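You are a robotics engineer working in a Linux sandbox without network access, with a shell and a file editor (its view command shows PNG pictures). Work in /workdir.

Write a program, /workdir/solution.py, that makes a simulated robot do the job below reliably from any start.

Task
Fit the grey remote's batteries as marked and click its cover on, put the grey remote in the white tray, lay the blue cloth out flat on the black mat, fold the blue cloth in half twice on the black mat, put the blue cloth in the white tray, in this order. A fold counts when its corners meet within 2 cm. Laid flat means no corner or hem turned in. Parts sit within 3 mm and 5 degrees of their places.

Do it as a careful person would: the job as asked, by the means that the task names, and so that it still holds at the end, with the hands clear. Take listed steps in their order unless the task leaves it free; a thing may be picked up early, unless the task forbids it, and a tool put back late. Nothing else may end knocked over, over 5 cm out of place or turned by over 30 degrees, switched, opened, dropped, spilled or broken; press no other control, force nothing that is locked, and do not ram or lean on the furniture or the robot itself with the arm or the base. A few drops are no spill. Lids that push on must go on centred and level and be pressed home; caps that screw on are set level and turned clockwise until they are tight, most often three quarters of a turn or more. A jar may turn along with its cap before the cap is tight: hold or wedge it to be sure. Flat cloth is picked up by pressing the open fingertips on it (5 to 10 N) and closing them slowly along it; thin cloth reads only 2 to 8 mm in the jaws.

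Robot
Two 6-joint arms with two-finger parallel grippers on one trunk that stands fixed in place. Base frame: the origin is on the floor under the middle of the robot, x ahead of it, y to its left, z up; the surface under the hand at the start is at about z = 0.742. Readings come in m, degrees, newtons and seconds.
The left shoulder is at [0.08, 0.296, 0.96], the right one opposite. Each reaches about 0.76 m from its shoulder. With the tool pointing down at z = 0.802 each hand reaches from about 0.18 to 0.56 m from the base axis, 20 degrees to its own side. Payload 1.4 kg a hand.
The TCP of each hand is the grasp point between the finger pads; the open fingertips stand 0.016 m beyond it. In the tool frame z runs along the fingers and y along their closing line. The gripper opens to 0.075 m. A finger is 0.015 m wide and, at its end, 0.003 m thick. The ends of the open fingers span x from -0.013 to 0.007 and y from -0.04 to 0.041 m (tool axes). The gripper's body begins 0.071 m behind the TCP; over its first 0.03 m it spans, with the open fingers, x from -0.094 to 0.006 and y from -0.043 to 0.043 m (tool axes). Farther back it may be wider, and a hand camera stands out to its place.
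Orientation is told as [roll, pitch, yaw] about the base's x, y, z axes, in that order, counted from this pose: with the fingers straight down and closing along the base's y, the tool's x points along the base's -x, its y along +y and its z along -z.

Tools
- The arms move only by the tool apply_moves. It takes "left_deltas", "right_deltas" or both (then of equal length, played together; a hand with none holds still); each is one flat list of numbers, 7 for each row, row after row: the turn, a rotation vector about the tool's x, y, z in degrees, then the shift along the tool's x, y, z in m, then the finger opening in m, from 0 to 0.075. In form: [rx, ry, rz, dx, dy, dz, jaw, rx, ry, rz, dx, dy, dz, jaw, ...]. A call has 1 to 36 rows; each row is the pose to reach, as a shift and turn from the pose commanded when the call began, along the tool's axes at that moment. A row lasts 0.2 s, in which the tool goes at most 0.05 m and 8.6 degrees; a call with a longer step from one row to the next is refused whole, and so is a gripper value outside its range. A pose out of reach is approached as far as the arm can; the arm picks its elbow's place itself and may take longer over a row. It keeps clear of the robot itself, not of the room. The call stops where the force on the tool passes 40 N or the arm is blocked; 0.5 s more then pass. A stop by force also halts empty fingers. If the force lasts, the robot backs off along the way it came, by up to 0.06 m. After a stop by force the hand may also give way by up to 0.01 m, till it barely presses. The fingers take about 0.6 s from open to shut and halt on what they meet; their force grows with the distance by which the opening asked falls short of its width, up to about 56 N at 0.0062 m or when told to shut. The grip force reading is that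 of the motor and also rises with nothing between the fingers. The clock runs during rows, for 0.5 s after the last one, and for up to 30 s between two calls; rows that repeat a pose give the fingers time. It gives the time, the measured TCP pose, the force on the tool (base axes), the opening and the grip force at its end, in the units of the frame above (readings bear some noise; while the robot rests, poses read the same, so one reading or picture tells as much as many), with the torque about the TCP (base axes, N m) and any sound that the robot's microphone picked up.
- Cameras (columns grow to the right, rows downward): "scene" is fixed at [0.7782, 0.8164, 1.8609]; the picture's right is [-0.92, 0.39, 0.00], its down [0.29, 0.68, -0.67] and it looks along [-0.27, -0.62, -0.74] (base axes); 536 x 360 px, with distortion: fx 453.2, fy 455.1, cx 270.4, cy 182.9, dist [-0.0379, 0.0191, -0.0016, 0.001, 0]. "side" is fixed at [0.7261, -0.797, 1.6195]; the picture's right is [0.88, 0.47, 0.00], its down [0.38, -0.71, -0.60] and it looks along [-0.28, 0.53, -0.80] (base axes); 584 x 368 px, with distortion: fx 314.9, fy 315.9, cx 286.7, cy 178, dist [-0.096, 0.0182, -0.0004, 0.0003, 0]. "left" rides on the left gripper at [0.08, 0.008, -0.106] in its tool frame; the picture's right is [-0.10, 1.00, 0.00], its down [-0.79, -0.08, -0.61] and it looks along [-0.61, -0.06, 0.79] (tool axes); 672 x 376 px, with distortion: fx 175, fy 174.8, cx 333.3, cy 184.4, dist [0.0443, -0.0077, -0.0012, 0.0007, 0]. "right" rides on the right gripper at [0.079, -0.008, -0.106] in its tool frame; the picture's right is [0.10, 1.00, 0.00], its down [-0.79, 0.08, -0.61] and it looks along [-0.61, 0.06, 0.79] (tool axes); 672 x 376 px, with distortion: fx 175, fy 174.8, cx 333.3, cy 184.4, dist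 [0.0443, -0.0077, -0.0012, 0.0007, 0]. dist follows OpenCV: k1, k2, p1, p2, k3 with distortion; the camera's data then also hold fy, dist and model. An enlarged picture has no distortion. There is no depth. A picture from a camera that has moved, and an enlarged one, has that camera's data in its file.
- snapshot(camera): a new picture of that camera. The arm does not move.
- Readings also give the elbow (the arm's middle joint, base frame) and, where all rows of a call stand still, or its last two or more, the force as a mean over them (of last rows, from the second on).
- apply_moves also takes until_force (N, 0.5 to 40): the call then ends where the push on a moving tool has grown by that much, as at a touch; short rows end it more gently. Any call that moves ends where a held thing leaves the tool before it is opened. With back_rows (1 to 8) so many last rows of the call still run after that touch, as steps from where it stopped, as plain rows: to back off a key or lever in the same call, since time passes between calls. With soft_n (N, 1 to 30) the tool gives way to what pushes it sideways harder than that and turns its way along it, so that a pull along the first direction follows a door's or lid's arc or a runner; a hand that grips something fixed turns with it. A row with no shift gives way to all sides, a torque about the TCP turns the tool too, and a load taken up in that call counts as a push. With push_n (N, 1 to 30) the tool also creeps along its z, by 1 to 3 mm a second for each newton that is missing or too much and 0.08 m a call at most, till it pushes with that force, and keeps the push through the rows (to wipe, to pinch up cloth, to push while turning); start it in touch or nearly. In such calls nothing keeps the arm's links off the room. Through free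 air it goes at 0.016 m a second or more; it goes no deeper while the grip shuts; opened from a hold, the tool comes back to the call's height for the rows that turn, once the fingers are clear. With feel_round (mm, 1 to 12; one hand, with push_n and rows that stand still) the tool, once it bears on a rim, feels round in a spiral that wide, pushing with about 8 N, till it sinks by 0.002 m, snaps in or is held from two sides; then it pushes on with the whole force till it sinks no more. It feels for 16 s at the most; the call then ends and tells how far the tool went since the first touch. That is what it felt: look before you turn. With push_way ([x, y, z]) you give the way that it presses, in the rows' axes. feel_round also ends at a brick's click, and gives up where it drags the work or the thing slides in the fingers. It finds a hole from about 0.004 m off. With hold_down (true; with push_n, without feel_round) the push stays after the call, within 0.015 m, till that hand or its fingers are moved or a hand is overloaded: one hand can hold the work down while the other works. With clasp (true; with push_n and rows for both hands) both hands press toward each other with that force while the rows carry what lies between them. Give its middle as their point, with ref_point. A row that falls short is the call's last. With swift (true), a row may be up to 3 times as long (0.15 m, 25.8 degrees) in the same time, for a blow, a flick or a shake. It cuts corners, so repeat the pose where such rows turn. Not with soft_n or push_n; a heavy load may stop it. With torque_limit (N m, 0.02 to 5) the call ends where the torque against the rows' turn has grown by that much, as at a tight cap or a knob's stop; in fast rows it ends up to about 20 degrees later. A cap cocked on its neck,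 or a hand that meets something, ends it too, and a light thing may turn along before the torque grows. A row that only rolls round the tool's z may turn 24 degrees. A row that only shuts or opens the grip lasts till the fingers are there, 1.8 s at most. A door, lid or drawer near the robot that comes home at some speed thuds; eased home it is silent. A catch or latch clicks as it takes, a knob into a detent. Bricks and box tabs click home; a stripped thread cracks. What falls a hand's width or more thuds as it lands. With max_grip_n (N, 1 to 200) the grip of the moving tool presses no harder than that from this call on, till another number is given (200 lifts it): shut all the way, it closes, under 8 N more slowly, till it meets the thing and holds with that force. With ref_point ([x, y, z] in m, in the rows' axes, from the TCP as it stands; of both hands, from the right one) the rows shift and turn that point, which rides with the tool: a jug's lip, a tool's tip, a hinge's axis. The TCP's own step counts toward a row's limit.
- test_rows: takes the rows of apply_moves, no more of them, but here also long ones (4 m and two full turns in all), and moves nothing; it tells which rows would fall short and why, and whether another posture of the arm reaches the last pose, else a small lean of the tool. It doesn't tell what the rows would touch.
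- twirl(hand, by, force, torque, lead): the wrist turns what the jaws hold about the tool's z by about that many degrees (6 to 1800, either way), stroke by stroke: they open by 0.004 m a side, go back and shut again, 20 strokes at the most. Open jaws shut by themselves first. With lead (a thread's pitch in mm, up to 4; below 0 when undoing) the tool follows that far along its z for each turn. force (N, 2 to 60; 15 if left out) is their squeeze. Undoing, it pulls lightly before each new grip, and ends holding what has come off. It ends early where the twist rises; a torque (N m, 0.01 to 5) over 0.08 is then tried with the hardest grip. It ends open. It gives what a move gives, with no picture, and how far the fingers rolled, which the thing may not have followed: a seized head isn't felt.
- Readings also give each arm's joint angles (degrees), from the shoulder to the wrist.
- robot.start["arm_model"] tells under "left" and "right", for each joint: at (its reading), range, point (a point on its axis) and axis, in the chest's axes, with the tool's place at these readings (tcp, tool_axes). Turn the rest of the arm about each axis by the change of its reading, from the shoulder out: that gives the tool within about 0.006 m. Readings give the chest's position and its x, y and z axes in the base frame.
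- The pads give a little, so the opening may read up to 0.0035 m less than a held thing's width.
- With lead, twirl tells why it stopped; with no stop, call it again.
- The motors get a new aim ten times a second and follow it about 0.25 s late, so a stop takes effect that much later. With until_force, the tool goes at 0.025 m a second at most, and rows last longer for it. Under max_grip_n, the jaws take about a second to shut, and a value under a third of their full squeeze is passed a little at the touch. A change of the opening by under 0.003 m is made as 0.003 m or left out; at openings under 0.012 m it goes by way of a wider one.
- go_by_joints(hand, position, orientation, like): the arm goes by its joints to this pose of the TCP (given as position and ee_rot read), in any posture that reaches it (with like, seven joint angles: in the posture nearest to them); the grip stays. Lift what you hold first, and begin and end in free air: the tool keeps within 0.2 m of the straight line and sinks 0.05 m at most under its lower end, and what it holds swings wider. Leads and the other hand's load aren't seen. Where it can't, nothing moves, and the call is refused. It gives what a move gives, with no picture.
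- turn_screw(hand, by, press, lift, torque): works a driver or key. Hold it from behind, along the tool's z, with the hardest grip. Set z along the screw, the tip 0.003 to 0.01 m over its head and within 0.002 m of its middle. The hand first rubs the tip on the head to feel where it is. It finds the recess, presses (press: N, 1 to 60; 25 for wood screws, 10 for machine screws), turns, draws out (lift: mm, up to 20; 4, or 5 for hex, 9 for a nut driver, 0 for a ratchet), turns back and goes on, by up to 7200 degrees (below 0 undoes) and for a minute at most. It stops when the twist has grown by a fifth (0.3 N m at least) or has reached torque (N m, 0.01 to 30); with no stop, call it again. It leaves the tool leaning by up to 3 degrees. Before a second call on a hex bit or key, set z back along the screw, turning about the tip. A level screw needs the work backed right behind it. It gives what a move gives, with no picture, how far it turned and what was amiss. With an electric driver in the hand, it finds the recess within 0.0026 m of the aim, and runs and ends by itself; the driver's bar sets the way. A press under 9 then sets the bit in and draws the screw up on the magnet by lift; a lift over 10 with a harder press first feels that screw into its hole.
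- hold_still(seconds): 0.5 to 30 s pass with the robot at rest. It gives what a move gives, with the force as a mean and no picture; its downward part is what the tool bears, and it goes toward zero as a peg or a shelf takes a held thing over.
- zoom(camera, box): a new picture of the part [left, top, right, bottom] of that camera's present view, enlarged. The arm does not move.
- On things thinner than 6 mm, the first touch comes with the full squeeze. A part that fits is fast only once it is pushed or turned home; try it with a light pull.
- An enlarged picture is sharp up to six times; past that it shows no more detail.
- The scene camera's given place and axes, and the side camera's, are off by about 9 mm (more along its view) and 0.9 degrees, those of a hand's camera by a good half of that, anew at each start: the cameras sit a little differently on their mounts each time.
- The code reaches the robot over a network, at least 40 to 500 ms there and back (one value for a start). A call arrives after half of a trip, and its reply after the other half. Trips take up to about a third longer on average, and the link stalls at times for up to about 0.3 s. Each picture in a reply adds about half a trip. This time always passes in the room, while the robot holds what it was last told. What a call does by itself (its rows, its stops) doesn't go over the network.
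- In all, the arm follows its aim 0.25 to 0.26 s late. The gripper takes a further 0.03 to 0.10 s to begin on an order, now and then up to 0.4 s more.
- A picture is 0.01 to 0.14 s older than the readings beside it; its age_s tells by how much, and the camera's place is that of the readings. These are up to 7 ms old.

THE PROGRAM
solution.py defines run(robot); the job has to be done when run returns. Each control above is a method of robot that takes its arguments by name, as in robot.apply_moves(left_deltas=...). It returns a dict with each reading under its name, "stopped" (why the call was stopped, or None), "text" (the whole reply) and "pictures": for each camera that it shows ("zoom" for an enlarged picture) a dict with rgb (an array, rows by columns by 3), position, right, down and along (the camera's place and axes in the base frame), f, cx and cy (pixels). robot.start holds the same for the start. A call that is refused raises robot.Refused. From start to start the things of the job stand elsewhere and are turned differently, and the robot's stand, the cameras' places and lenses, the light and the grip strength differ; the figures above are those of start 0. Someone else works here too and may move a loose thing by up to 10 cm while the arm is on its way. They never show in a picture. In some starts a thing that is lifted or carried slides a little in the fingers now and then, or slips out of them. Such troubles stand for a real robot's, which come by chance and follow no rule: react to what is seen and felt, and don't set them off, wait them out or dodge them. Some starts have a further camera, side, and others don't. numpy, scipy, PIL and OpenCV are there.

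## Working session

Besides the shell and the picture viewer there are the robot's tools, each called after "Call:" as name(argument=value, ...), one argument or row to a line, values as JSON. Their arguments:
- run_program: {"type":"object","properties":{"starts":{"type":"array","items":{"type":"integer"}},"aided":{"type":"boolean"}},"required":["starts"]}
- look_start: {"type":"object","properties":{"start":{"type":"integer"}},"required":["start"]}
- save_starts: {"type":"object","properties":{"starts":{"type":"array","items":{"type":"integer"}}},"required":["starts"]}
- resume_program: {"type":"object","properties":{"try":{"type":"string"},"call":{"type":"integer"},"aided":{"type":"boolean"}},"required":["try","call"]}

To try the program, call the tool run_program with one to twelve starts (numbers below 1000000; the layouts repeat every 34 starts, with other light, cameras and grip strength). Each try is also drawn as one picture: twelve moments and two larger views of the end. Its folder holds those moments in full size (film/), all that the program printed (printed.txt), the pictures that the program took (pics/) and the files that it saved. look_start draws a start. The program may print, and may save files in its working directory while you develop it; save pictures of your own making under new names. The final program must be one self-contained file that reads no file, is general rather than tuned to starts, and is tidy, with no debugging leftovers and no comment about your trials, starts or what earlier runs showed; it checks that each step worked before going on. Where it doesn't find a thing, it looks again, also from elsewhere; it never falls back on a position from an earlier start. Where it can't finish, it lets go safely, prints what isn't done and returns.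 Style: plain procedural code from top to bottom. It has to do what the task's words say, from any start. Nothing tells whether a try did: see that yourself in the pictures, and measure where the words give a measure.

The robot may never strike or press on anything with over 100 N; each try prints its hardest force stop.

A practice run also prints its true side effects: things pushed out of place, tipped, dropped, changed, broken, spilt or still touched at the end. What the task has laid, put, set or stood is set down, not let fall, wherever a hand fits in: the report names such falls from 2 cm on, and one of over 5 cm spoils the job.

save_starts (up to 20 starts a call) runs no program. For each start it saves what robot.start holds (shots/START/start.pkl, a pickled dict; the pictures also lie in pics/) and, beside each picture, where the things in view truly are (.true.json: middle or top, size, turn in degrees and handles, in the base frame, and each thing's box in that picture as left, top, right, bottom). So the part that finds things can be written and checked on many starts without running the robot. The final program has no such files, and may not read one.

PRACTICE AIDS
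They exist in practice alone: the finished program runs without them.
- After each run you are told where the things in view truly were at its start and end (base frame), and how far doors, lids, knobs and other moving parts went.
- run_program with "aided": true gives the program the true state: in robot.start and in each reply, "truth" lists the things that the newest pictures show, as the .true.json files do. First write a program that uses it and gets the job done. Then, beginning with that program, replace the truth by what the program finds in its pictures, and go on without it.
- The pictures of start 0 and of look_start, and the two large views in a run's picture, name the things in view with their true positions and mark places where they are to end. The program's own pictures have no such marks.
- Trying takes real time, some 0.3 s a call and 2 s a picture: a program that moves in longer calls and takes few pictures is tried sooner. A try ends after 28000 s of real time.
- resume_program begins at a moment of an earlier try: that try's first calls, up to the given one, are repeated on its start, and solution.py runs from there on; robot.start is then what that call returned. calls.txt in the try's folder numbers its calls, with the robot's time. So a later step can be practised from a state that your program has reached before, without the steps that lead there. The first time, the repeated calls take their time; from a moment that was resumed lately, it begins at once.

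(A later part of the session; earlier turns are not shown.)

```bash
cd /workdir; wc -l src/*.py dev/*.py
```

```text
   246 src/10_arm.py
   240 src/20_motion.py
   307 src/30_camera.py
   235 src/40_parts.py
   492 src/50_remote.py
   132 src/60_see.py
   220 src/70_hold.py
   159 src/75_spread.py
    79 src/80_cloth.py
    38 src/90_run.py
   229 dev/c0.py
    16 dev/c1.py
    43 dev/cal1.py
    47 dev/cal2.py
    16 dev/cal3.py
   106 dev/dbg.py
    13 dev/e1.py
     9 dev/e10.py
    10 dev/e11.py
    16 dev/e12.py
    19 dev/e2.py
    18 dev/e3.py
    29 dev/e4.py
    19 dev/e5.py
    17 dev/e6.py
    28 dev/e7.py
    36 dev/e8.py
    13 dev/e9.py
     4 dev/full.py
     3 dev/fv.py
    17 dev/g.py
    18 dev/kin.py
   112 dev/lib0.py
    11 dev/m.py
    18 dev/mont.py
     7 dev/off.py
    22 dev/reach.py
     6 dev/sub.py
    13 dev/summ.py
    19 dev/t.py
    20 dev/t2.py
    10 dev/t3.py
    10 dev/t4.py
  3122 total
```

```bash
cd /workdir; cat src/10_arm.py src/20_motion.py src/30_camera.py
```

```text
"""Fit the remote's batteries and cover, then spread, fold and stow the cloth.

Poses are 4 x 4 matrices in the base frame, lengths are metres and angles degrees.
"""
from itertools import permutations, product
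from types import SimpleNamespace

import cv2
import numpy as np
from scipy.ndimage import map_coordinates
from scipy.optimize import least_squares
from scipy.spatial.transform import Rotation

HANDS = ("left", "right")
SIDE = {"left": 1, "right": -1}
OTHER = {"left": "right", "right": "left"}
X, Y, Z = np.eye(3)

MAT_Z = 0.742
TABLE_Z = 0.740
MAT_SIZE = 0.42
TIP = 0.016  # the fingertips stand this far beyond the TCP
OPEN = 0.075

S = SimpleNamespace()  # what is known about the robot and the room during one run


class Failed(Exception):
    """A step cannot be done as planned."""


# ---------------------------------------------------------------- geometry

def unit(v):
    return np.asarray(v, float) / (np.linalg.norm(v, axis=-1, keepdims=True) + 1e-12)


def wrap(angle, period=360):
    return (angle + period / 2) % period - period / 2


def heading(v):
    return np.degrees(np.arctan2(v[1], v[0]))


def way(angle):
    return np.array([np.cos(np.radians(angle)), np.sin(np.radians(angle)), 0.0])


def at_height(point, z):
    return np.array([point[0], point[1], z])


def shift(*offset):
    pose = np.eye(4)
    pose[:3, 3] = np.ravel(offset)
    return pose


def turn(axis, angle):
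    """Rotation about the x (0), y (1) or z (2) axis."""
    c, s = np.cos(np.radians(angle)), np.sin(np.radians(angle))
    i, j = (axis + 1) % 3, (axis + 2) % 3
    pose = np.eye(4)
    pose[i, i], pose[i, j], pose[j, i], pose[j, j] = c, -s, s, c
    return pose


def twist(vector):
    pose = np.eye(4)
    pose[:3, :3] = cv2.Rodrigues(np.radians(np.asarray(vector, float)))[0]
    return pose


def twist_of(pose):
    return Rotation.from_matrix(pose[:3, :3]).as_rotvec(degrees=True)


def nudge(step):
    """Pose from three shifts in mm and a rotation vector in degrees."""
    return shift(np.asarray(step[:3]) / 1000) @ twist(step[3:6])


def inv(pose):
    return np.linalg.inv(pose)


def carry(pose, points):
    return np.asarray(points) @ pose[:3, :3].T + pose[:3, 3]


def place(pose):
    return pose[:3, 3].copy()


def yaw_of(pose):
    return heading(pose[:3, 0])


def moved_to(pose, point):
    return shift(point - place(pose)) @ pose


def between(a, b, part):
    turned = a @ twist(twist_of(inv(a) @ b) * part)
    return moved_to(turned, place(a) + (place(b) - place(a)) * part)


def tool(point, yaw=0.0, lean=0.0, towards=None):
    """Tool pose with the fingers down, their tips swung by `lean` in the direction `towards`."""
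    axis = np.cross(way(yaw if towards is None else towards), Z)
    return shift(point) @ twist(axis * lean) @ turn(2, yaw) @ turn(1, 180)


def by_tips(pose):
    """The TCP pose that puts the fingertips where `pose` is."""
    return pose @ shift(0, 0, -TIP)


# ---------------------------------------------------------------- kinematics

SHOULDER = {hand: np.array([0.06, 0.3 * SIDE[hand], 0.96]) for hand in HANDS}
UPPER_ARM, FOREARM, WRIST, HAND = 0.264, (-0.06, 0.245), 0.074, np.array([0.044, 0, 0.1663])
PLATFORM = np.array([[-0.1, -0.44, 0.805], [0.165, 0.44, 0.86]])  # the slab that carries the arms
JOINT_LOW = np.array([-148, -88, 27, -88, 2, -118.0])
JOINT_HIGH = np.array([173, 118, 175, 88, 178, 118.0])
LINK_MASS = (1.2, 0.9, 0.45, 0.4, 0.7)
FLEX = np.array([0, 0.04, 0, 0.33, 0.85, 0.15])  # degrees per N m of load
PLAY = np.array([0.14, 0.03, 0.02, 0.04, 0.07, 0.05])  # backlash between motor and link
STIFFNESS = np.array([80, 80, 80, 10, 10, 10.0])  # N m per radian
FRICTION = np.array([[-0.3, -0.75, -0.9, -0.6, -0.45, -0.5], [0.3, 0.22, 0.45, 0.6, 0.45, 0.5]])  # degrees of lag, down and up
LOAD_FRICTION = np.array([0, 0.11, 0, 0, 0, 0])  # and more per N m of load


def chain(hand, q):
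    """Tool pose, and each joint's point and axis, at the joint angles q."""
    side = SIDE[hand]
    a = shift(SHOULDER[hand]) @ turn(2, -side * q[0])
    b = a @ shift(0.02, 0, 0) @ turn(1, q[1])
    c = b @ shift(0, 0, UPPER_ARM) @ turn(1, q[2])
    d = c @ shift(FOREARM[0], 0, FOREARM[1]) @ turn(1, q[3])
    e = d @ shift(0, 0, WRIST) @ turn(0, -side * q[4])
    pose = e @ turn(1, q[5]) @ turn(0, side * 90) @ shift(HAND)
    points = np.array([link[:3, 3] for link in (a, b, c, d, e, e)])
    axes = np.array([-side * Z, b[:3, 1], b[:3, 1], b[:3, 1], -side * d[:3, 0], e[:3, 1]])
    return pose, points, axes


def forward(hand, q):
    return chain(hand, q)[0]


def inverse(hand, pose):
    """Joint angles for a tool pose, NaN where it is too far away."""
    side = SIDE[hand]
    wrist = carry(pose, -HAND) - SHOULDER[hand]
    azimuth = heading(wrist)
    local = turn(2, -azimuth) @ pose
    pitch = np.arctan2(local[0, 2], local[2, 2]) % (2 * np.pi)
    q5 = np.degrees(np.arccos(np.clip(-side * local[1, 2], -1, 1)))
    x = np.hypot(wrist[0], wrist[1]) - 0.02 - WRIST * np.sin(pitch)
    z = wrist[2] - WRIST * np.cos(pitch)
    lower = np.hypot(*FOREARM)
    cosine = (x * x + z * z - UPPER_ARM ** 2 - lower ** 2) / (2 * UPPER_ARM * lower)
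    if abs(cosine) > 1:
        return np.full(6, np.nan)
    bend = np.arccos(cosine)
    q2 = np.degrees(np.arctan2(x, z) - np.arctan2(lower * np.sin(bend), UPPER_ARM + lower * cosine))
    q3 = np.degrees(bend + np.arctan2(-FOREARM[0], FOREARM[1]))
    pitch = np.degrees(pitch)
    rest = (turn(1, pitch) @ turn(0, -side * q5)).T @ local @ turn(0, -side * 90)
    return np.array([-side * azimuth, q2, q3, pitch - q2 - q3, q5, np.degrees(np.arctan2(rest[0, 2], rest[0, 0]))])


def weight_torque(hand, q):
    pose, points, axes = chain(hand, q)
    centres = [(points[1] + points[2]) / 2, (points[2] + points[3]) / 2, (points[3] + points[4]) / 2,
               points[4] + 0.015 * pose[:3, 2], points[4] + pose[:3, :3] @ [0.005, 0, 0.07]]
    torque = np.zeros(6)
    for link, (centre, mass) in enumerate(zip(centres, LINK_MASS)):
        arm = centre - points[:link + 2]
        torque[:link + 2] += 9.81 * mass * (axes[:link + 2, 1] * arm[:, 0] - axes[:link + 2, 0] * arm[:, 1])
    return torque


def friction(hand, q, rising):
    """By how much each joint's command must lead it, while its angle is rising or falling."""
    more = LOAD_FRICTION * np.abs(weight_torque(hand, q))
    return np.where(rising, FRICTION[1] + more, FRICTION[0] - more)


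def footing(hand, errors):
    """How the arm's mount is truly displaced. errors: 6 joint offsets, 6 of the mount, 6 of the camera."""
    return shift(SHOULDER[hand]) @ nudge(errors[6:12]) @ shift(-SHOULDER[hand])


def true_pose(hand, q, errors=None):
    errors = S.errors[hand] if errors is None else errors
    return footing(hand, errors) @ forward(hand, q + errors[:6] + FLEX * weight_torque(hand, q))


def joints_for(hand, pose):
    """The joint readings at which the tool truly stands at `pose`."""
    errors = S.errors[hand]
    q = inverse(hand, inv(footing(hand, errors)) @ pose)
    return q - errors[:6] - FLEX * weight_torque(hand, q)


def room(hand, pose):
    """Degrees left to the nearest joint limit at a pose; negative if it is out of reach."""
    q = joints_for(hand, pose)
    return -99.0 if np.isnan(q).any() else float(min((q - JOINT_LOW).min(), (JOINT_HIGH - q).min()))


def box_corners(xs, ys, zs):
    return np.array([(x, y, z) for x in xs for y in ys for z in zs], float)


def balls(hand, q):
    """The hand and the links of an arm as balls: rows of centre and radius."""
    pose, points, _ = chain(hand, q)
    body = np.vstack([np.insert(box_corners((-0.078, -0.015), (-0.027, 0.027), (-0.081, -0.125)), 3, 0.021, 1),
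                      np.insert(box_corners((-0.052, 0), (-0.024, 0.024), [-0.032]), 3, 0.014, 1),
                      [(0.09, 0, -0.125, 0.02), (0.05, 0, -0.135, 0.014), (-0.044, 0, -0.166, 0.045)]])
    joints = np.vstack([points[0] - 0.08 * Z, points[1:5]])
    links = np.vstack([np.linspace(a, b, count) for a, b, count in zip(joints, joints[1:], (3, 7, 7, 2))])
    return np.column_stack([carry(pose, body[:, :3]), body[:, 3]]), np.insert(links, 3, 0.04, 1)


def apart(a, b):
    return (np.linalg.norm(a[:, None, :3] - b[:, :3], axis=2) - a[:, 3:] - b[:, 3]).min()


def clearance(hand, pose):
    """How far the hand at a pose stays from the robot's platform, its own arm's foot and the table."""
    q, gaps = joints_for(hand, pose), []
    for body, links in (balls(hand, q), balls(hand, q + S.errors[hand][:6])):
        platform = np.linalg.norm(body[:, :3] - np.clip(body[:, :3], *PLATFORM), axis=1) - body[:, 3]
        gaps += [platform.min(), apart(body, links[:10]), (body[:, 2] - body[:, 3]).min() - MAT_Z]
    return min(gaps)


def reachable(hand, pose, margin=4):
    return bool(room(hand, pose) > margin and clearance(hand, pose) > 0.006)


# ---------------------------------------------------------------- motion

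def read_pose(hand):
    pose = shift(S.reading[hand + "_position"])
    pose[:3, :3] = Rotation.from_euler("xyz", S.reading[hand + "_ee_rot"], degrees=True).as_matrix()
    return pose @ turn(1, 180)


def note_joints(hand, pose):
    """Keep the motor angles, and the link angles that trail them by the backlash."""
    q = inverse(hand, pose)
    S.motor[hand] = np.delete(S.reading[hand + "_joint angles"], 2) if np.isnan(q).any() or q[2] < 22 else q
    S.link[hand] = np.clip(S.link.get(hand, S.motor[hand]), S.motor[hand] - PLAY, S.motor[hand] + PLAY)


def listen(reply):
    S.heard += [line for line in reply["text"].lower().splitlines() if line.startswith("heard")]
    return reply


def note(reply):
    S.reading = listen(reply)
    for hand in HANDS:
        note_joints(hand, read_pose(hand))
    return reply


def now(hand):
    return true_pose(hand, S.link[hand])


def aim(hand):
    return true_pose(hand, S.goal[hand])


def gap(hand):
    return S.reading[hand + "_finger_gap"]


def rest(seconds):
    note(S.robot.hold_still(seconds=seconds))


def line(hand, poses, step=0.03):
    """Joint angles along straight lines from the present aim through the poses."""
    path, start = [], aim(hand)
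    for pose in poses:
        count = int(np.ceil(max(np.linalg.norm(place(pose) - place(start)) / step,
                                np.linalg.norm(twist_of(inv(start) @ pose)) / 7, 1e-6)))
        path += [between(start, pose, k / count) for k in range(1, count + 1)]
        start = pose
    return track(hand, path)


def track(hand, poses):
    if min(room(hand, pose) for pose in poses) < 1:
        raise Failed(f"the {hand} hand cannot reach {np.round(place(poses[-1]), 3)}")
    return [joints_for(hand, pose) for pose in poses]


def with_friction(hand, path):
    """Commands that lead each joint by its friction, on the side to which it is going."""
    commands, last = [], S.link[hand]
    lead = np.clip(S.command[hand] - last, friction(hand, last, False), friction(hand, last, True))
    for q in path:
        going = np.abs(q - last) > 0.06
        lead = np.where(going, friction(hand, q, q > last), lead)
        last = np.where(going, q, last)
        commands.append(np.clip(last + lead, JOINT_LOW, JOINT_HIGH - 0.5))
    return commands


def play(commands, jaws=None, **options):
    """Send rows of joint commands, for one hand or both; False if the call was stopped."""
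    if any(np.isnan(rows).any() for rows in commands.values()):
        raise Failed("a pose is out of reach")
    count = max(len(rows) for rows in commands.values())
    rows = {hand: [] for hand in commands}
    last = {hand: S.command[hand] for hand in commands}
    for k in range(count):
        goal = {hand: path[min(k, len(path) - 1)] for hand, path in commands.items()}
        steps = [inv(forward(hand, last[hand])) @ forward(hand, goal[hand]) for hand in commands]
        parts = int(max(max(np.linalg.norm(place(s)) / 0.045, np.linalg.norm(twist_of(s)) / 8) for s in steps)) + 1
        for hand in commands:
            jaw = (jaws or {}).get(hand, S.jaw[hand])
            jaw = jaw[min(k, len(jaw) - 1)] if np.ndim(jaw) else jaw
            rows[hand] += [(last[hand] + (goal[hand] - last[hand]) * n / parts, jaw) for n in range(1, parts + 1)]
        last = goal
    for first in range(0, len(rows[hand]), 36):
        deltas = {}
        for hand in commands:
            back = inv(forward(hand, S.command[hand]))
            steps = [(back @ forward(hand, q), jaw) for q, jaw in rows[hand][first:first + 36]]
            deltas[hand + "_deltas"] = [float(v) for step, jaw in steps for v in (*twist_of(step), *place(step), jaw)]
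        reply = note(S.robot.apply_moves(**deltas, **options))
        short = bool(reply["stopped"]) or "short" in reply["text"]
        for hand in commands:
            S.command[hand], S.jaw[hand] = rows[hand][first:first + 36][-1]
            if short or "push_n" in options:
                S.command[hand], S.goal[hand] = S.motor[hand].copy(), S.link[hand].copy()
                S.unsure.add(hand)
        if short:
            return False
    return True


def follow(paths, jaws=None, pause=0, **options):
    """Move along joint paths, then stand for `pause` rows."""
    commands = {hand: with_friction(hand, path) for hand, path in paths.items()}
    for hand, path in paths.items():
        S.goal[hand] = path[-1]
    return play({hand: rows + rows[-1:] * pause for hand, rows in commands.items()}, jaws, **options)


def go(hand, *poses, jaw=None, step=0.03, pause=0, **options):
    return follow({hand: line(hand, poses, step)}, None if jaw is None else {hand: jaw}, pause, **options)


def grip(hand, jaw, pause=0, **options):
    return play({hand: [S.command[hand]] * (1 + pause)}, {hand: jaw}, **options)


def bearing(hand, q, force):
    """The joint commands under which the soft arm, standing at q, presses its fingertips on with `force`."""
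    pose, points, axes = chain(hand, q)
    give = np.degrees(np.cross(axes, carry(pose, [0, 0, TIP]) - points) @ force / STIFFNESS)
    return q + give + friction(hand, q, give > 0) * np.minimum(np.abs(give), 1) * [1, 1, 1, 0, 0, 0]


def resync(hand):
    """After a stop or a push the commanded pose is not known; in free air, set it anew."""
    if hand in S.unsure:
        pose = forward(hand, S.command[hand])
        angles = Rotation.from_matrix((pose @ turn(1, 180))[:3, :3]).as_euler("xyz", degrees=True)
        try:
            note(S.robot.go_by_joints(hand=hand, position=place(pose).tolist(), orientation=angles.tolist()))
            S.unsure.discard(hand)
        except S.robot.Refused:
            pass


def swing(hand, *poses, step=0.04):
    """Joint angles from the present aim through the poses, evenly in every joint."""
    path = [S.goal[hand]]
    for end in track(hand, poses):
        far = np.linalg.norm(place(forward(hand, end)) - place(forward(hand, path[-1])))
        path += list(np.linspace(path[-1], end, int(max(far / step, np.abs(end - path[-1]).max() / 7.5)) + 2)[1:])
    return path[1:]


def together(paths):
< truncated lines 398-479 >
... picture in robot.start["pictures"].items():
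        S.lens[name], S.tint[name] = lens_of(picture), np.ones(3, np.float32)
        if name in HANDS:
            S.mount[name] = inv(read_pose(name)) @ given_pose(picture)
        else:
            S.fixed[name] = given_pose(picture)


# ---------------------------------------------------------------- cameras

def lens_of(picture):
    matrix = np.array([[picture["f"], 0, picture["cx"]], [0, picture.get("fy") or picture["f"], picture["cy"]], [0, 0, 1]])
    distortion = np.zeros(5) if picture.get("dist") is None else np.array(picture["dist"], float)
    return SimpleNamespace(matrix=matrix, distortion=distortion, size=np.array(picture["rgb"].shape[1::-1]))


def given_pose(picture):
    u, _, v = np.linalg.svd(np.column_stack([picture["right"], picture["down"], picture["along"]]))
    pose = shift(picture["position"])
    pose[:3, :3] = u @ v
    return pose


def mount(hand, errors=None):
    """The camera's true pose in the tool frame."""
    errors = S.errors[hand] if errors is None else errors
    return shift(errors[12:15] / 1000) @ twist(errors[15:18]) @ S.mount[hand]


def camera(name):
    """A view without a picture: where a camera now stands, and its lens."""
    pose = now(name) @ mount(name) if name in HANDS else S.fixed[name]
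    return SimpleNamespace(name=name, pose=pose, lens=S.lens[name])


def view_of(name, picture):
    if name in HANDS:
        note_joints(name, given_pose(picture) @ inv(S.mount[name]))
    view = camera(name)
    view.rgb, view.lens = picture["rgb"], lens_of(picture)
    view.arms = {hand: (S.link[hand].copy(), gap(hand)) for hand in HANDS}
    return view


def look(name):
    return view_of(name, listen(S.robot.snapshot(camera=name))["pictures"][name])


def look_closely(name, points):
    """An enlarged picture that holds the given points, as far as the camera sees them."""
    view = camera(name)
    pixels = project(view, points)
    pixels = np.clip(pixels[np.isfinite(pixels[:, 0])], 0, view.lens.size)
    if not len(pixels):
        return look(name)
    low, high = pixels.min(0), pixels.max(0)
    half = view.lens.size / 2 * np.clip(((high - low + 2) / view.lens.size).max(), 1 / 6, 1)
    if half[0] > view.lens.size[0] / 2.4:
        return look(name)
    middle = np.clip((low + high) / 2, half, view.lens.size - half)
    box = [int(round(v)) for v in (*(middle - half), *(middle + half))]
    return view_of(name, listen(S.robot.zoom(camera=name, box=box))["pictures"]["zoom"])


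def pixels_of(lens, local):
    """Pixels of points given in the camera's own axes; NaN far outside its field."""
    depth = np.where(local[..., 2] > 0.35 * np.linalg.norm(local, axis=-1), local[..., 2], np.nan)
    x, y = local[..., 0] / depth, local[..., 1] / depth
    k1, k2, p1, p2, k3 = lens.distortion
    r2 = x * x + y * y
    scale = 1 + r2 * (k1 + r2 * (k2 + r2 * k3))
    x, y = x * scale + 2 * p1 * x * y + p2 * (r2 + 2 * x * x), y * scale + p1 * (r2 + 2 * y * y) + 2 * p2 * x * y
    return np.stack([lens.matrix[0, 0] * x + lens.matrix[0, 2], lens.matrix[1, 1] * y + lens.matrix[1, 2]], -1)


def project(view, points):
    return pixels_of(view.lens, carry(inv(view.pose), points))


def rays(view, pixels):
    flat = cv2.undistortPoints(np.asarray(pixels, float).reshape(-1, 1, 2), view.lens.matrix, view.lens.distortion)[:, 0]
    return unit(np.column_stack([flat, np.ones(len(flat))]) @ view.pose[:3, :3].T)


def on_plane(view, pixels, z):
    along = rays(view, pixels)
    return place(view.pose) + along * ((z - view.pose[2, 3]) / along[:, 2:])


def sample(image, pixels):
    """Image values at pixels; NaN outside the picture."""
    pixels = np.nan_to_num(pixels, nan=-9.0)
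    return map_coordinates(image, [pixels[..., 1], pixels[..., 0]], order=1, cval=np.nan, output=np.float32)


def gripper_hulls(opening):
    """Convex pieces, in the tool frame, that enclose the fingers and the gripper's body."""
    fingers = [np.vstack([box_corners((-0.009, 0.008), (side * (opening / 2 - 0.001), side * (opening / 2 + 0.005)), [TIP + 0.001]),
                          box_corners((-0.075, 0.01), (side * (opening / 2 - 0.002), side * (opening / 2 + 0.04)), [-0.06])])
               for side in (-1, 1)]
    return fingers + [box_corners((-0.096, 0.008), (-0.05, 0.05), (-0.05, -0.2))]


def cover_up(mask, view, hull):
    """Mark the pixels that a convex body hides."""
    mixed = hull[:, None, None] + (hull[None, :, None] - hull[:, None, None]) * np.linspace(0, 0.5, 7)[:, None]
    pixels = project(view, mixed.reshape(-1, 3))
    pixels = pixels[np.isfinite(pixels[:, 0])]
    if len(pixels) > 2:
        cv2.fillConvexPoly(mask, cv2.convexHull(np.round(pixels).astype(np.int32)), 1)


def hidden_by_robot(view):
    """Mask of the pixels that the grippers, the arms and their platform may hide."""
    mask = np.zeros(view.rgb.shape[:2], np.uint8)
    for hand, (q, opening) in view.arms.items():
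        pose = true_pose(hand, q)
        hulls = [carry(pose, hull) for hull in gripper_hulls(opening)]
        if hand != view.name:
            ball = box_corners(*[(-0.035, 0.035)] * 3)
            joints = chain(hand, q)[1]
            hulls += [np.vstack([ball + a, ball + b]) for a, b in zip(joints[:4], joints[1:5])]
            hulls.append(carry(pose, box_corners((0, 0.1), (-0.02, 0.02), (-0.09, -0.14))))
        else:
            hulls += [carry(footing(hand, S.errors[hand]), box_corners((0.05, 0.167), (y, y + 0.11), PLATFORM[:, 2]))
                      for y in np.arange(-0.44, 0.4, 0.11)]
        for hull in hulls:
            cover_up(mask, view, hull)
    return mask > 0


def shades(view, blur=0.8):
    """Brightness and colour shares of a picture, NaN where the robot hides the room."""
    rgb = cv2.GaussianBlur(view.rgb.astype(np.float32), (0, 0), blur) / S.tint[view.name] + 2
    rgb[hidden_by_robot(view)] = np.nan
    red, green, blue = np.moveaxis(rgb / rgb.sum(2, keepdims=True), 2, 0)
    greenness = green - (red + blue) / 2
    return SimpleNamespace(light=rgb.mean(2), green=greenness, blue=blue - red - 0.35 * greenness, red=red - green,
                           pale=rgb.min(2) / np.nanpercentile(rgb[::4, ::4, 1], 80))


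def outline(size_x, size_y, count, margin=0.03):
    """Points along the edges of a centred rectangle, and the outward direction at each."""
    along = np.linspace(margin - 0.5, 0.5 - margin, count)
    points, outward = [], []
    for direction in (X, Y, -X, -Y):
        points.append((direction / 2 + np.outer(along, np.cross(Z, direction))) * [size_x, size_y, 0])
        outward.append(np.tile(direction, (count, 1)))
    return np.vstack(points), np.vstack(outward)


def find_edges(image, middle, normal, reach, or_falls=False):
    """Where the image rises most steeply along each normal, within `reach` pixels, and by how much."""
    offsets = np.arange(-reach - 2, reach + 2.1, 0.5)
    profile = sample(image, middle[:, None] + offsets[:, None] * normal[:, None])
    slope = np.nan_to_num(profile[:, 4:] - profile[:, :-4])
    slope = np.abs(slope) if or_falls else slope
    best = slope.argmax(1)
    near = np.abs(np.arange(slope.shape[1]) - best[:, None]) < 5
    weight = np.clip(slope - 0.6 * slope.max(1, keepdims=True), 0, None) * near
    offset = (weight * offsets[2:-2]).sum(1) / (weight.sum(1) + 1e-9)
    usable = (best > 0) & (best < slope.shape[1] - 1) & np.isfinite(profile).all(1)
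    return middle + offset[:, None] * normal, np.where(usable, slope.max(1), 0)


def edge_misses(view, pose, points, found, normal):
    return np.nan_to_num(((project(view, carry(pose, points)) - found) * normal).sum(1))


# ---------------------------------------------------------------- calibration on the mat

ERROR_MEAN = np.r_[0, 0, 0.2, -1, 0, 0, -4, 0, -0.5, 0, -0.85, 0, np.zeros(6)]
ERROR_SPREAD = np.r_[0.4, 0.4, 0.4, 2.2, 2.2, 2.2, 20, 20, 4, 0.3, 0.4, 1, 4, 4, 4, 0.3, 0.3, 0.3]
MAT_EDGE, MAT_OUT = outline(MAT_SIZE, MAT_SIZE, 60)
MAT_EDGE[:, 2] = TABLE_Z - MAT_Z  # the outline that shows is the mat's foot


def mat_contrast(view, green, pose, band=0.014):
    """How well a mat at `pose` shows as a colourless square within the green top."""
    outer = sample(green, project(view, carry(pose, MAT_EDGE + band * MAT_OUT)))
    inner = sample(green, project(view, carry(pose, MAT_EDGE - band * MAT_OUT)))
    return np.nansum(np.clip(outer, 0, 0.07) - np.clip(inner, 0, 0.07))


def mat_edges(view, seen, pose, reach):
    image = seen.green if reach > 4 else np.log(seen.light)
    middle = project(view, carry(pose, MAT_EDGE))
    along = unit(project(view, carry(pose, MAT_EDGE + 0.001 * np.cross(Z, MAT_OUT))) - middle)
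    normal = along[:, ::-1] * [-1, 1]
    found, strength = find_edges(image, middle, normal, reach)
    good = (strength > 0) & (sample(seen.green, found + 3 * normal) > 0.045) & (np.abs(sample(seen.green, found - 3 * normal)) < 0.035)
    return MAT_EDGE[good], found[good], normal[good]


def learn_tint(view):
    """The mat is grey, so its colour in a picture is the camera's colour cast."""
    pixels = project(view, carry(S.mat, MAT_EDGE * 0.9))
    colour = np.array([np.nanmedian(sample(view.rgb[..., k], pixels)) for k in range(3)], np.float32)
    S.tint[view.name] = colour / colour.mean()


def pose_from_mat(view, reaches=(10, 5, 2.5, 2.5)):
    """The camera pose at which the mat's edges fit the picture, and how firmly they fix it; None if they don't."""
    seen, step = shades(view), np.zeros(6)
    trial = SimpleNamespace(lens=view.lens, pose=view.pose)

    def misses(step):
        trial.pose = view.pose @ nudge(step)
        return np.r_[edge_misses(trial, S.mat, *edges), step / [50, 50, 50, 10, 10, 10]]

    for reach in reaches:
        trial.pose = view.pose @ nudge(step)
        edges = mat_edges(trial, seen, S.mat, reach)
        if len(edges[0]) < 50:
            return None
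        fit = least_squares(misses, step, loss="cauchy", f_scale=reach / 8)
        step = fit.x
    if np.median(np.abs(fit.fun)) > 0.3:
        return None
    spread = np.linalg.inv(fit.jac.T @ fit.jac) * 0.3 ** 2 + np.diag([0.3, 0.3, 0.3, 0.06, 0.06, 0.06]) ** 2
    return view.pose @ nudge(step), np.linalg.cholesky(np.linalg.inv(spread)).T


def find_mat(views):
    """Search the table for the mat in the fixed cameras' pictures, then correct their poses by it."""
    cell = 0.005
    xs, ys = np.arange(0, 1.0, cell), np.arange(-0.7, 0.7, cell)
    grid = np.stack([*np.meshgrid(xs, ys), np.full((len(ys), len(xs)), MAT_Z)], -1)
    green = sum(np.nan_to_num(np.clip(sample(shades(view).green, project(view, grid)), 0, 0.07) - 0.035) for view in views)
    best = (-np.inf, None)
    for yaw in range(-45, 45, 3):
        kernel = np.zeros((131, 131), np.float32)
        for size, value in ((MAT_SIZE + 0.05, 1), (MAT_SIZE, -1), (MAT_SIZE - 0.05, -0.15)):
            corners = cv2.boxPoints(((65, 65), (size / cell, size / cell), yaw))
            cv2.fillConvexPoly(kernel, np.round(corners).astype(np.int32), value)
        _, score, _, (i, j) = cv2.minMaxLoc(cv2.filter2D(green, -1, kernel, borderType=cv2.BORDER_CONSTANT))
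        if score > best[0]:
            best = (score, shift(xs[i], ys[j], MAT_Z) @ turn(2, yaw))
    S.mat = best[1]
    for reach in (10, 5):
        edges = [(view, mat_edges(view, shades(view), S.mat, reach)) for view in views]
        fit = least_squares(lambda v: np.concatenate([v / 99] + [edge_misses(view, S.mat @ nudge([*v[:2], 0, 0, 0, v[2]]), *found)
                                                               for view, found in edges]), np.zeros(3), loss="soft_l1", f_scale=3)
        S.mat = S.mat @ nudge([*fit.x[:2], 0, 0, 0, fit.x[2]])
    fits = {view.name: pose_from_mat(view) for view in views}
    for view in views:
        learn_tint(view)
    S.fixed.update({name: fit[0] for name, fit in fits.items() if fit})
    return any(fits.values())


def park(hand, jaw=None):
    travel(hand, tool([0.27, 0.42 * SIDE[hand], 1.0], 10 * SIDE[hand], 10), jaw)


def calibration_poses(hand):
    """Poses of very unlike attitudes, each placed so that the hand's camera sees much of the mat."""
    side, edge = SIDE[hand], carry(S.mat, MAT_EDGE[::4])
    towards = heading(place(S.mat) - SHOULDER[hand])
    spots = box_corners(np.arange(0.3, 0.56, 0.06), side * np.arange(-0.12, 0.25, 0.06), (0.89, 0.94, 1.0))

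    def edges_in_view(pose):
        trial = SimpleNamespace(lens=S.lens[hand], pose=pose @ mount(hand))
        pixels = project(trial, edge) / trial.lens.size
        inside = (np.abs(pixels - 0.5) < 0.47).all(1) & ((pixels[:, 1] < 0.42) | (np.abs(pixels[:, 0] - 0.5) > 0.24))
        return np.sqrt(inside.reshape(4, -1).sum(1)).sum()

    for twisted, lean, sideways in ((0, 10, 0), (-45, 20, 15), (-90, -15, -15), (-40, -25, 0),
                                    (0, -20, -25), (45, -15, 20), (90, 0, -10), (20, 25, 0)):
        attitude = turn(2, towards + side * twisted) @ turn(0, side * sideways) @ tool([0, 0, 0], 0, lean)
        poses = [pose for pose in (shift(spot) @ attitude for spot in spots) if room(hand, pose) > 6]
        if poses:
            yield max(poses, key=edges_in_view)


def calibrate(hand):
    """Fit the arm's joint offsets and its mount and camera errors to several views of the mat."""
    sightings = []

    def misses(errors):
        parts = [(errors - ERROR_MEAN) / ERROR_SPREAD]
        for q, pose, weight in sightings:
            off = inv(pose) @ true_pose(hand, q, errors) @ mount(hand, errors)
            parts.append(weight @ np.r_[place(off) * 1000, twist_of(off)])
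        return np.concatenate(parts)

    for pose in calibration_poses(hand):
        travel(hand, pose, pause=3)
        view = look(hand)
        if not sightings:
            green, q, start = shades(view, 2).green, S.link[hand], view.pose
            guesses = [true_pose(hand, q + np.r_[0, 0, 0, offset]) @ mount(hand) for offset in box_corners(*[range(-6, 7, 2)] * 3)]
            view.pose = max(guesses, key=lambda guess: mat_contrast(SimpleNamespace(lens=view.lens, pose=guess), green, S.mat))
        fit = pose_from_mat(view)
        if fit:
            view.pose = fit[0]
            learn_tint(view)
            sightings.append((S.link[hand].copy(), *fit))
            S.errors[hand] = least_squares(misses, S.errors[hand], loss="soft_l1", f_scale=2, x_scale=ERROR_SPREAD, max_nfev=12).x
    DBG('calib', hand, len(sightings), np.round(S.errors[hand], 2), np.round(np.abs(misses(S.errors[hand])[18:]).reshape(-1, 6).max(1), 1))
    if len(sightings) < 3:
        raise Failed(f"the {hand} camera could not be calibrated on the mat")


def get_bearings():
    for hand in HANDS:
        resync(hand)
    follow({hand: swing(hand, tool([0.27, 0.42 * SIDE[hand], 1.0], 10 * SIDE[hand], 10)) for hand in HANDS}, pause=2)
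    if not find_mat([look(name) for name in S.fixed]):
        raise Failed("the black mat was not found")
    for hand in ("right", "left"):
        calibrate(hand)
        park(hand)
```

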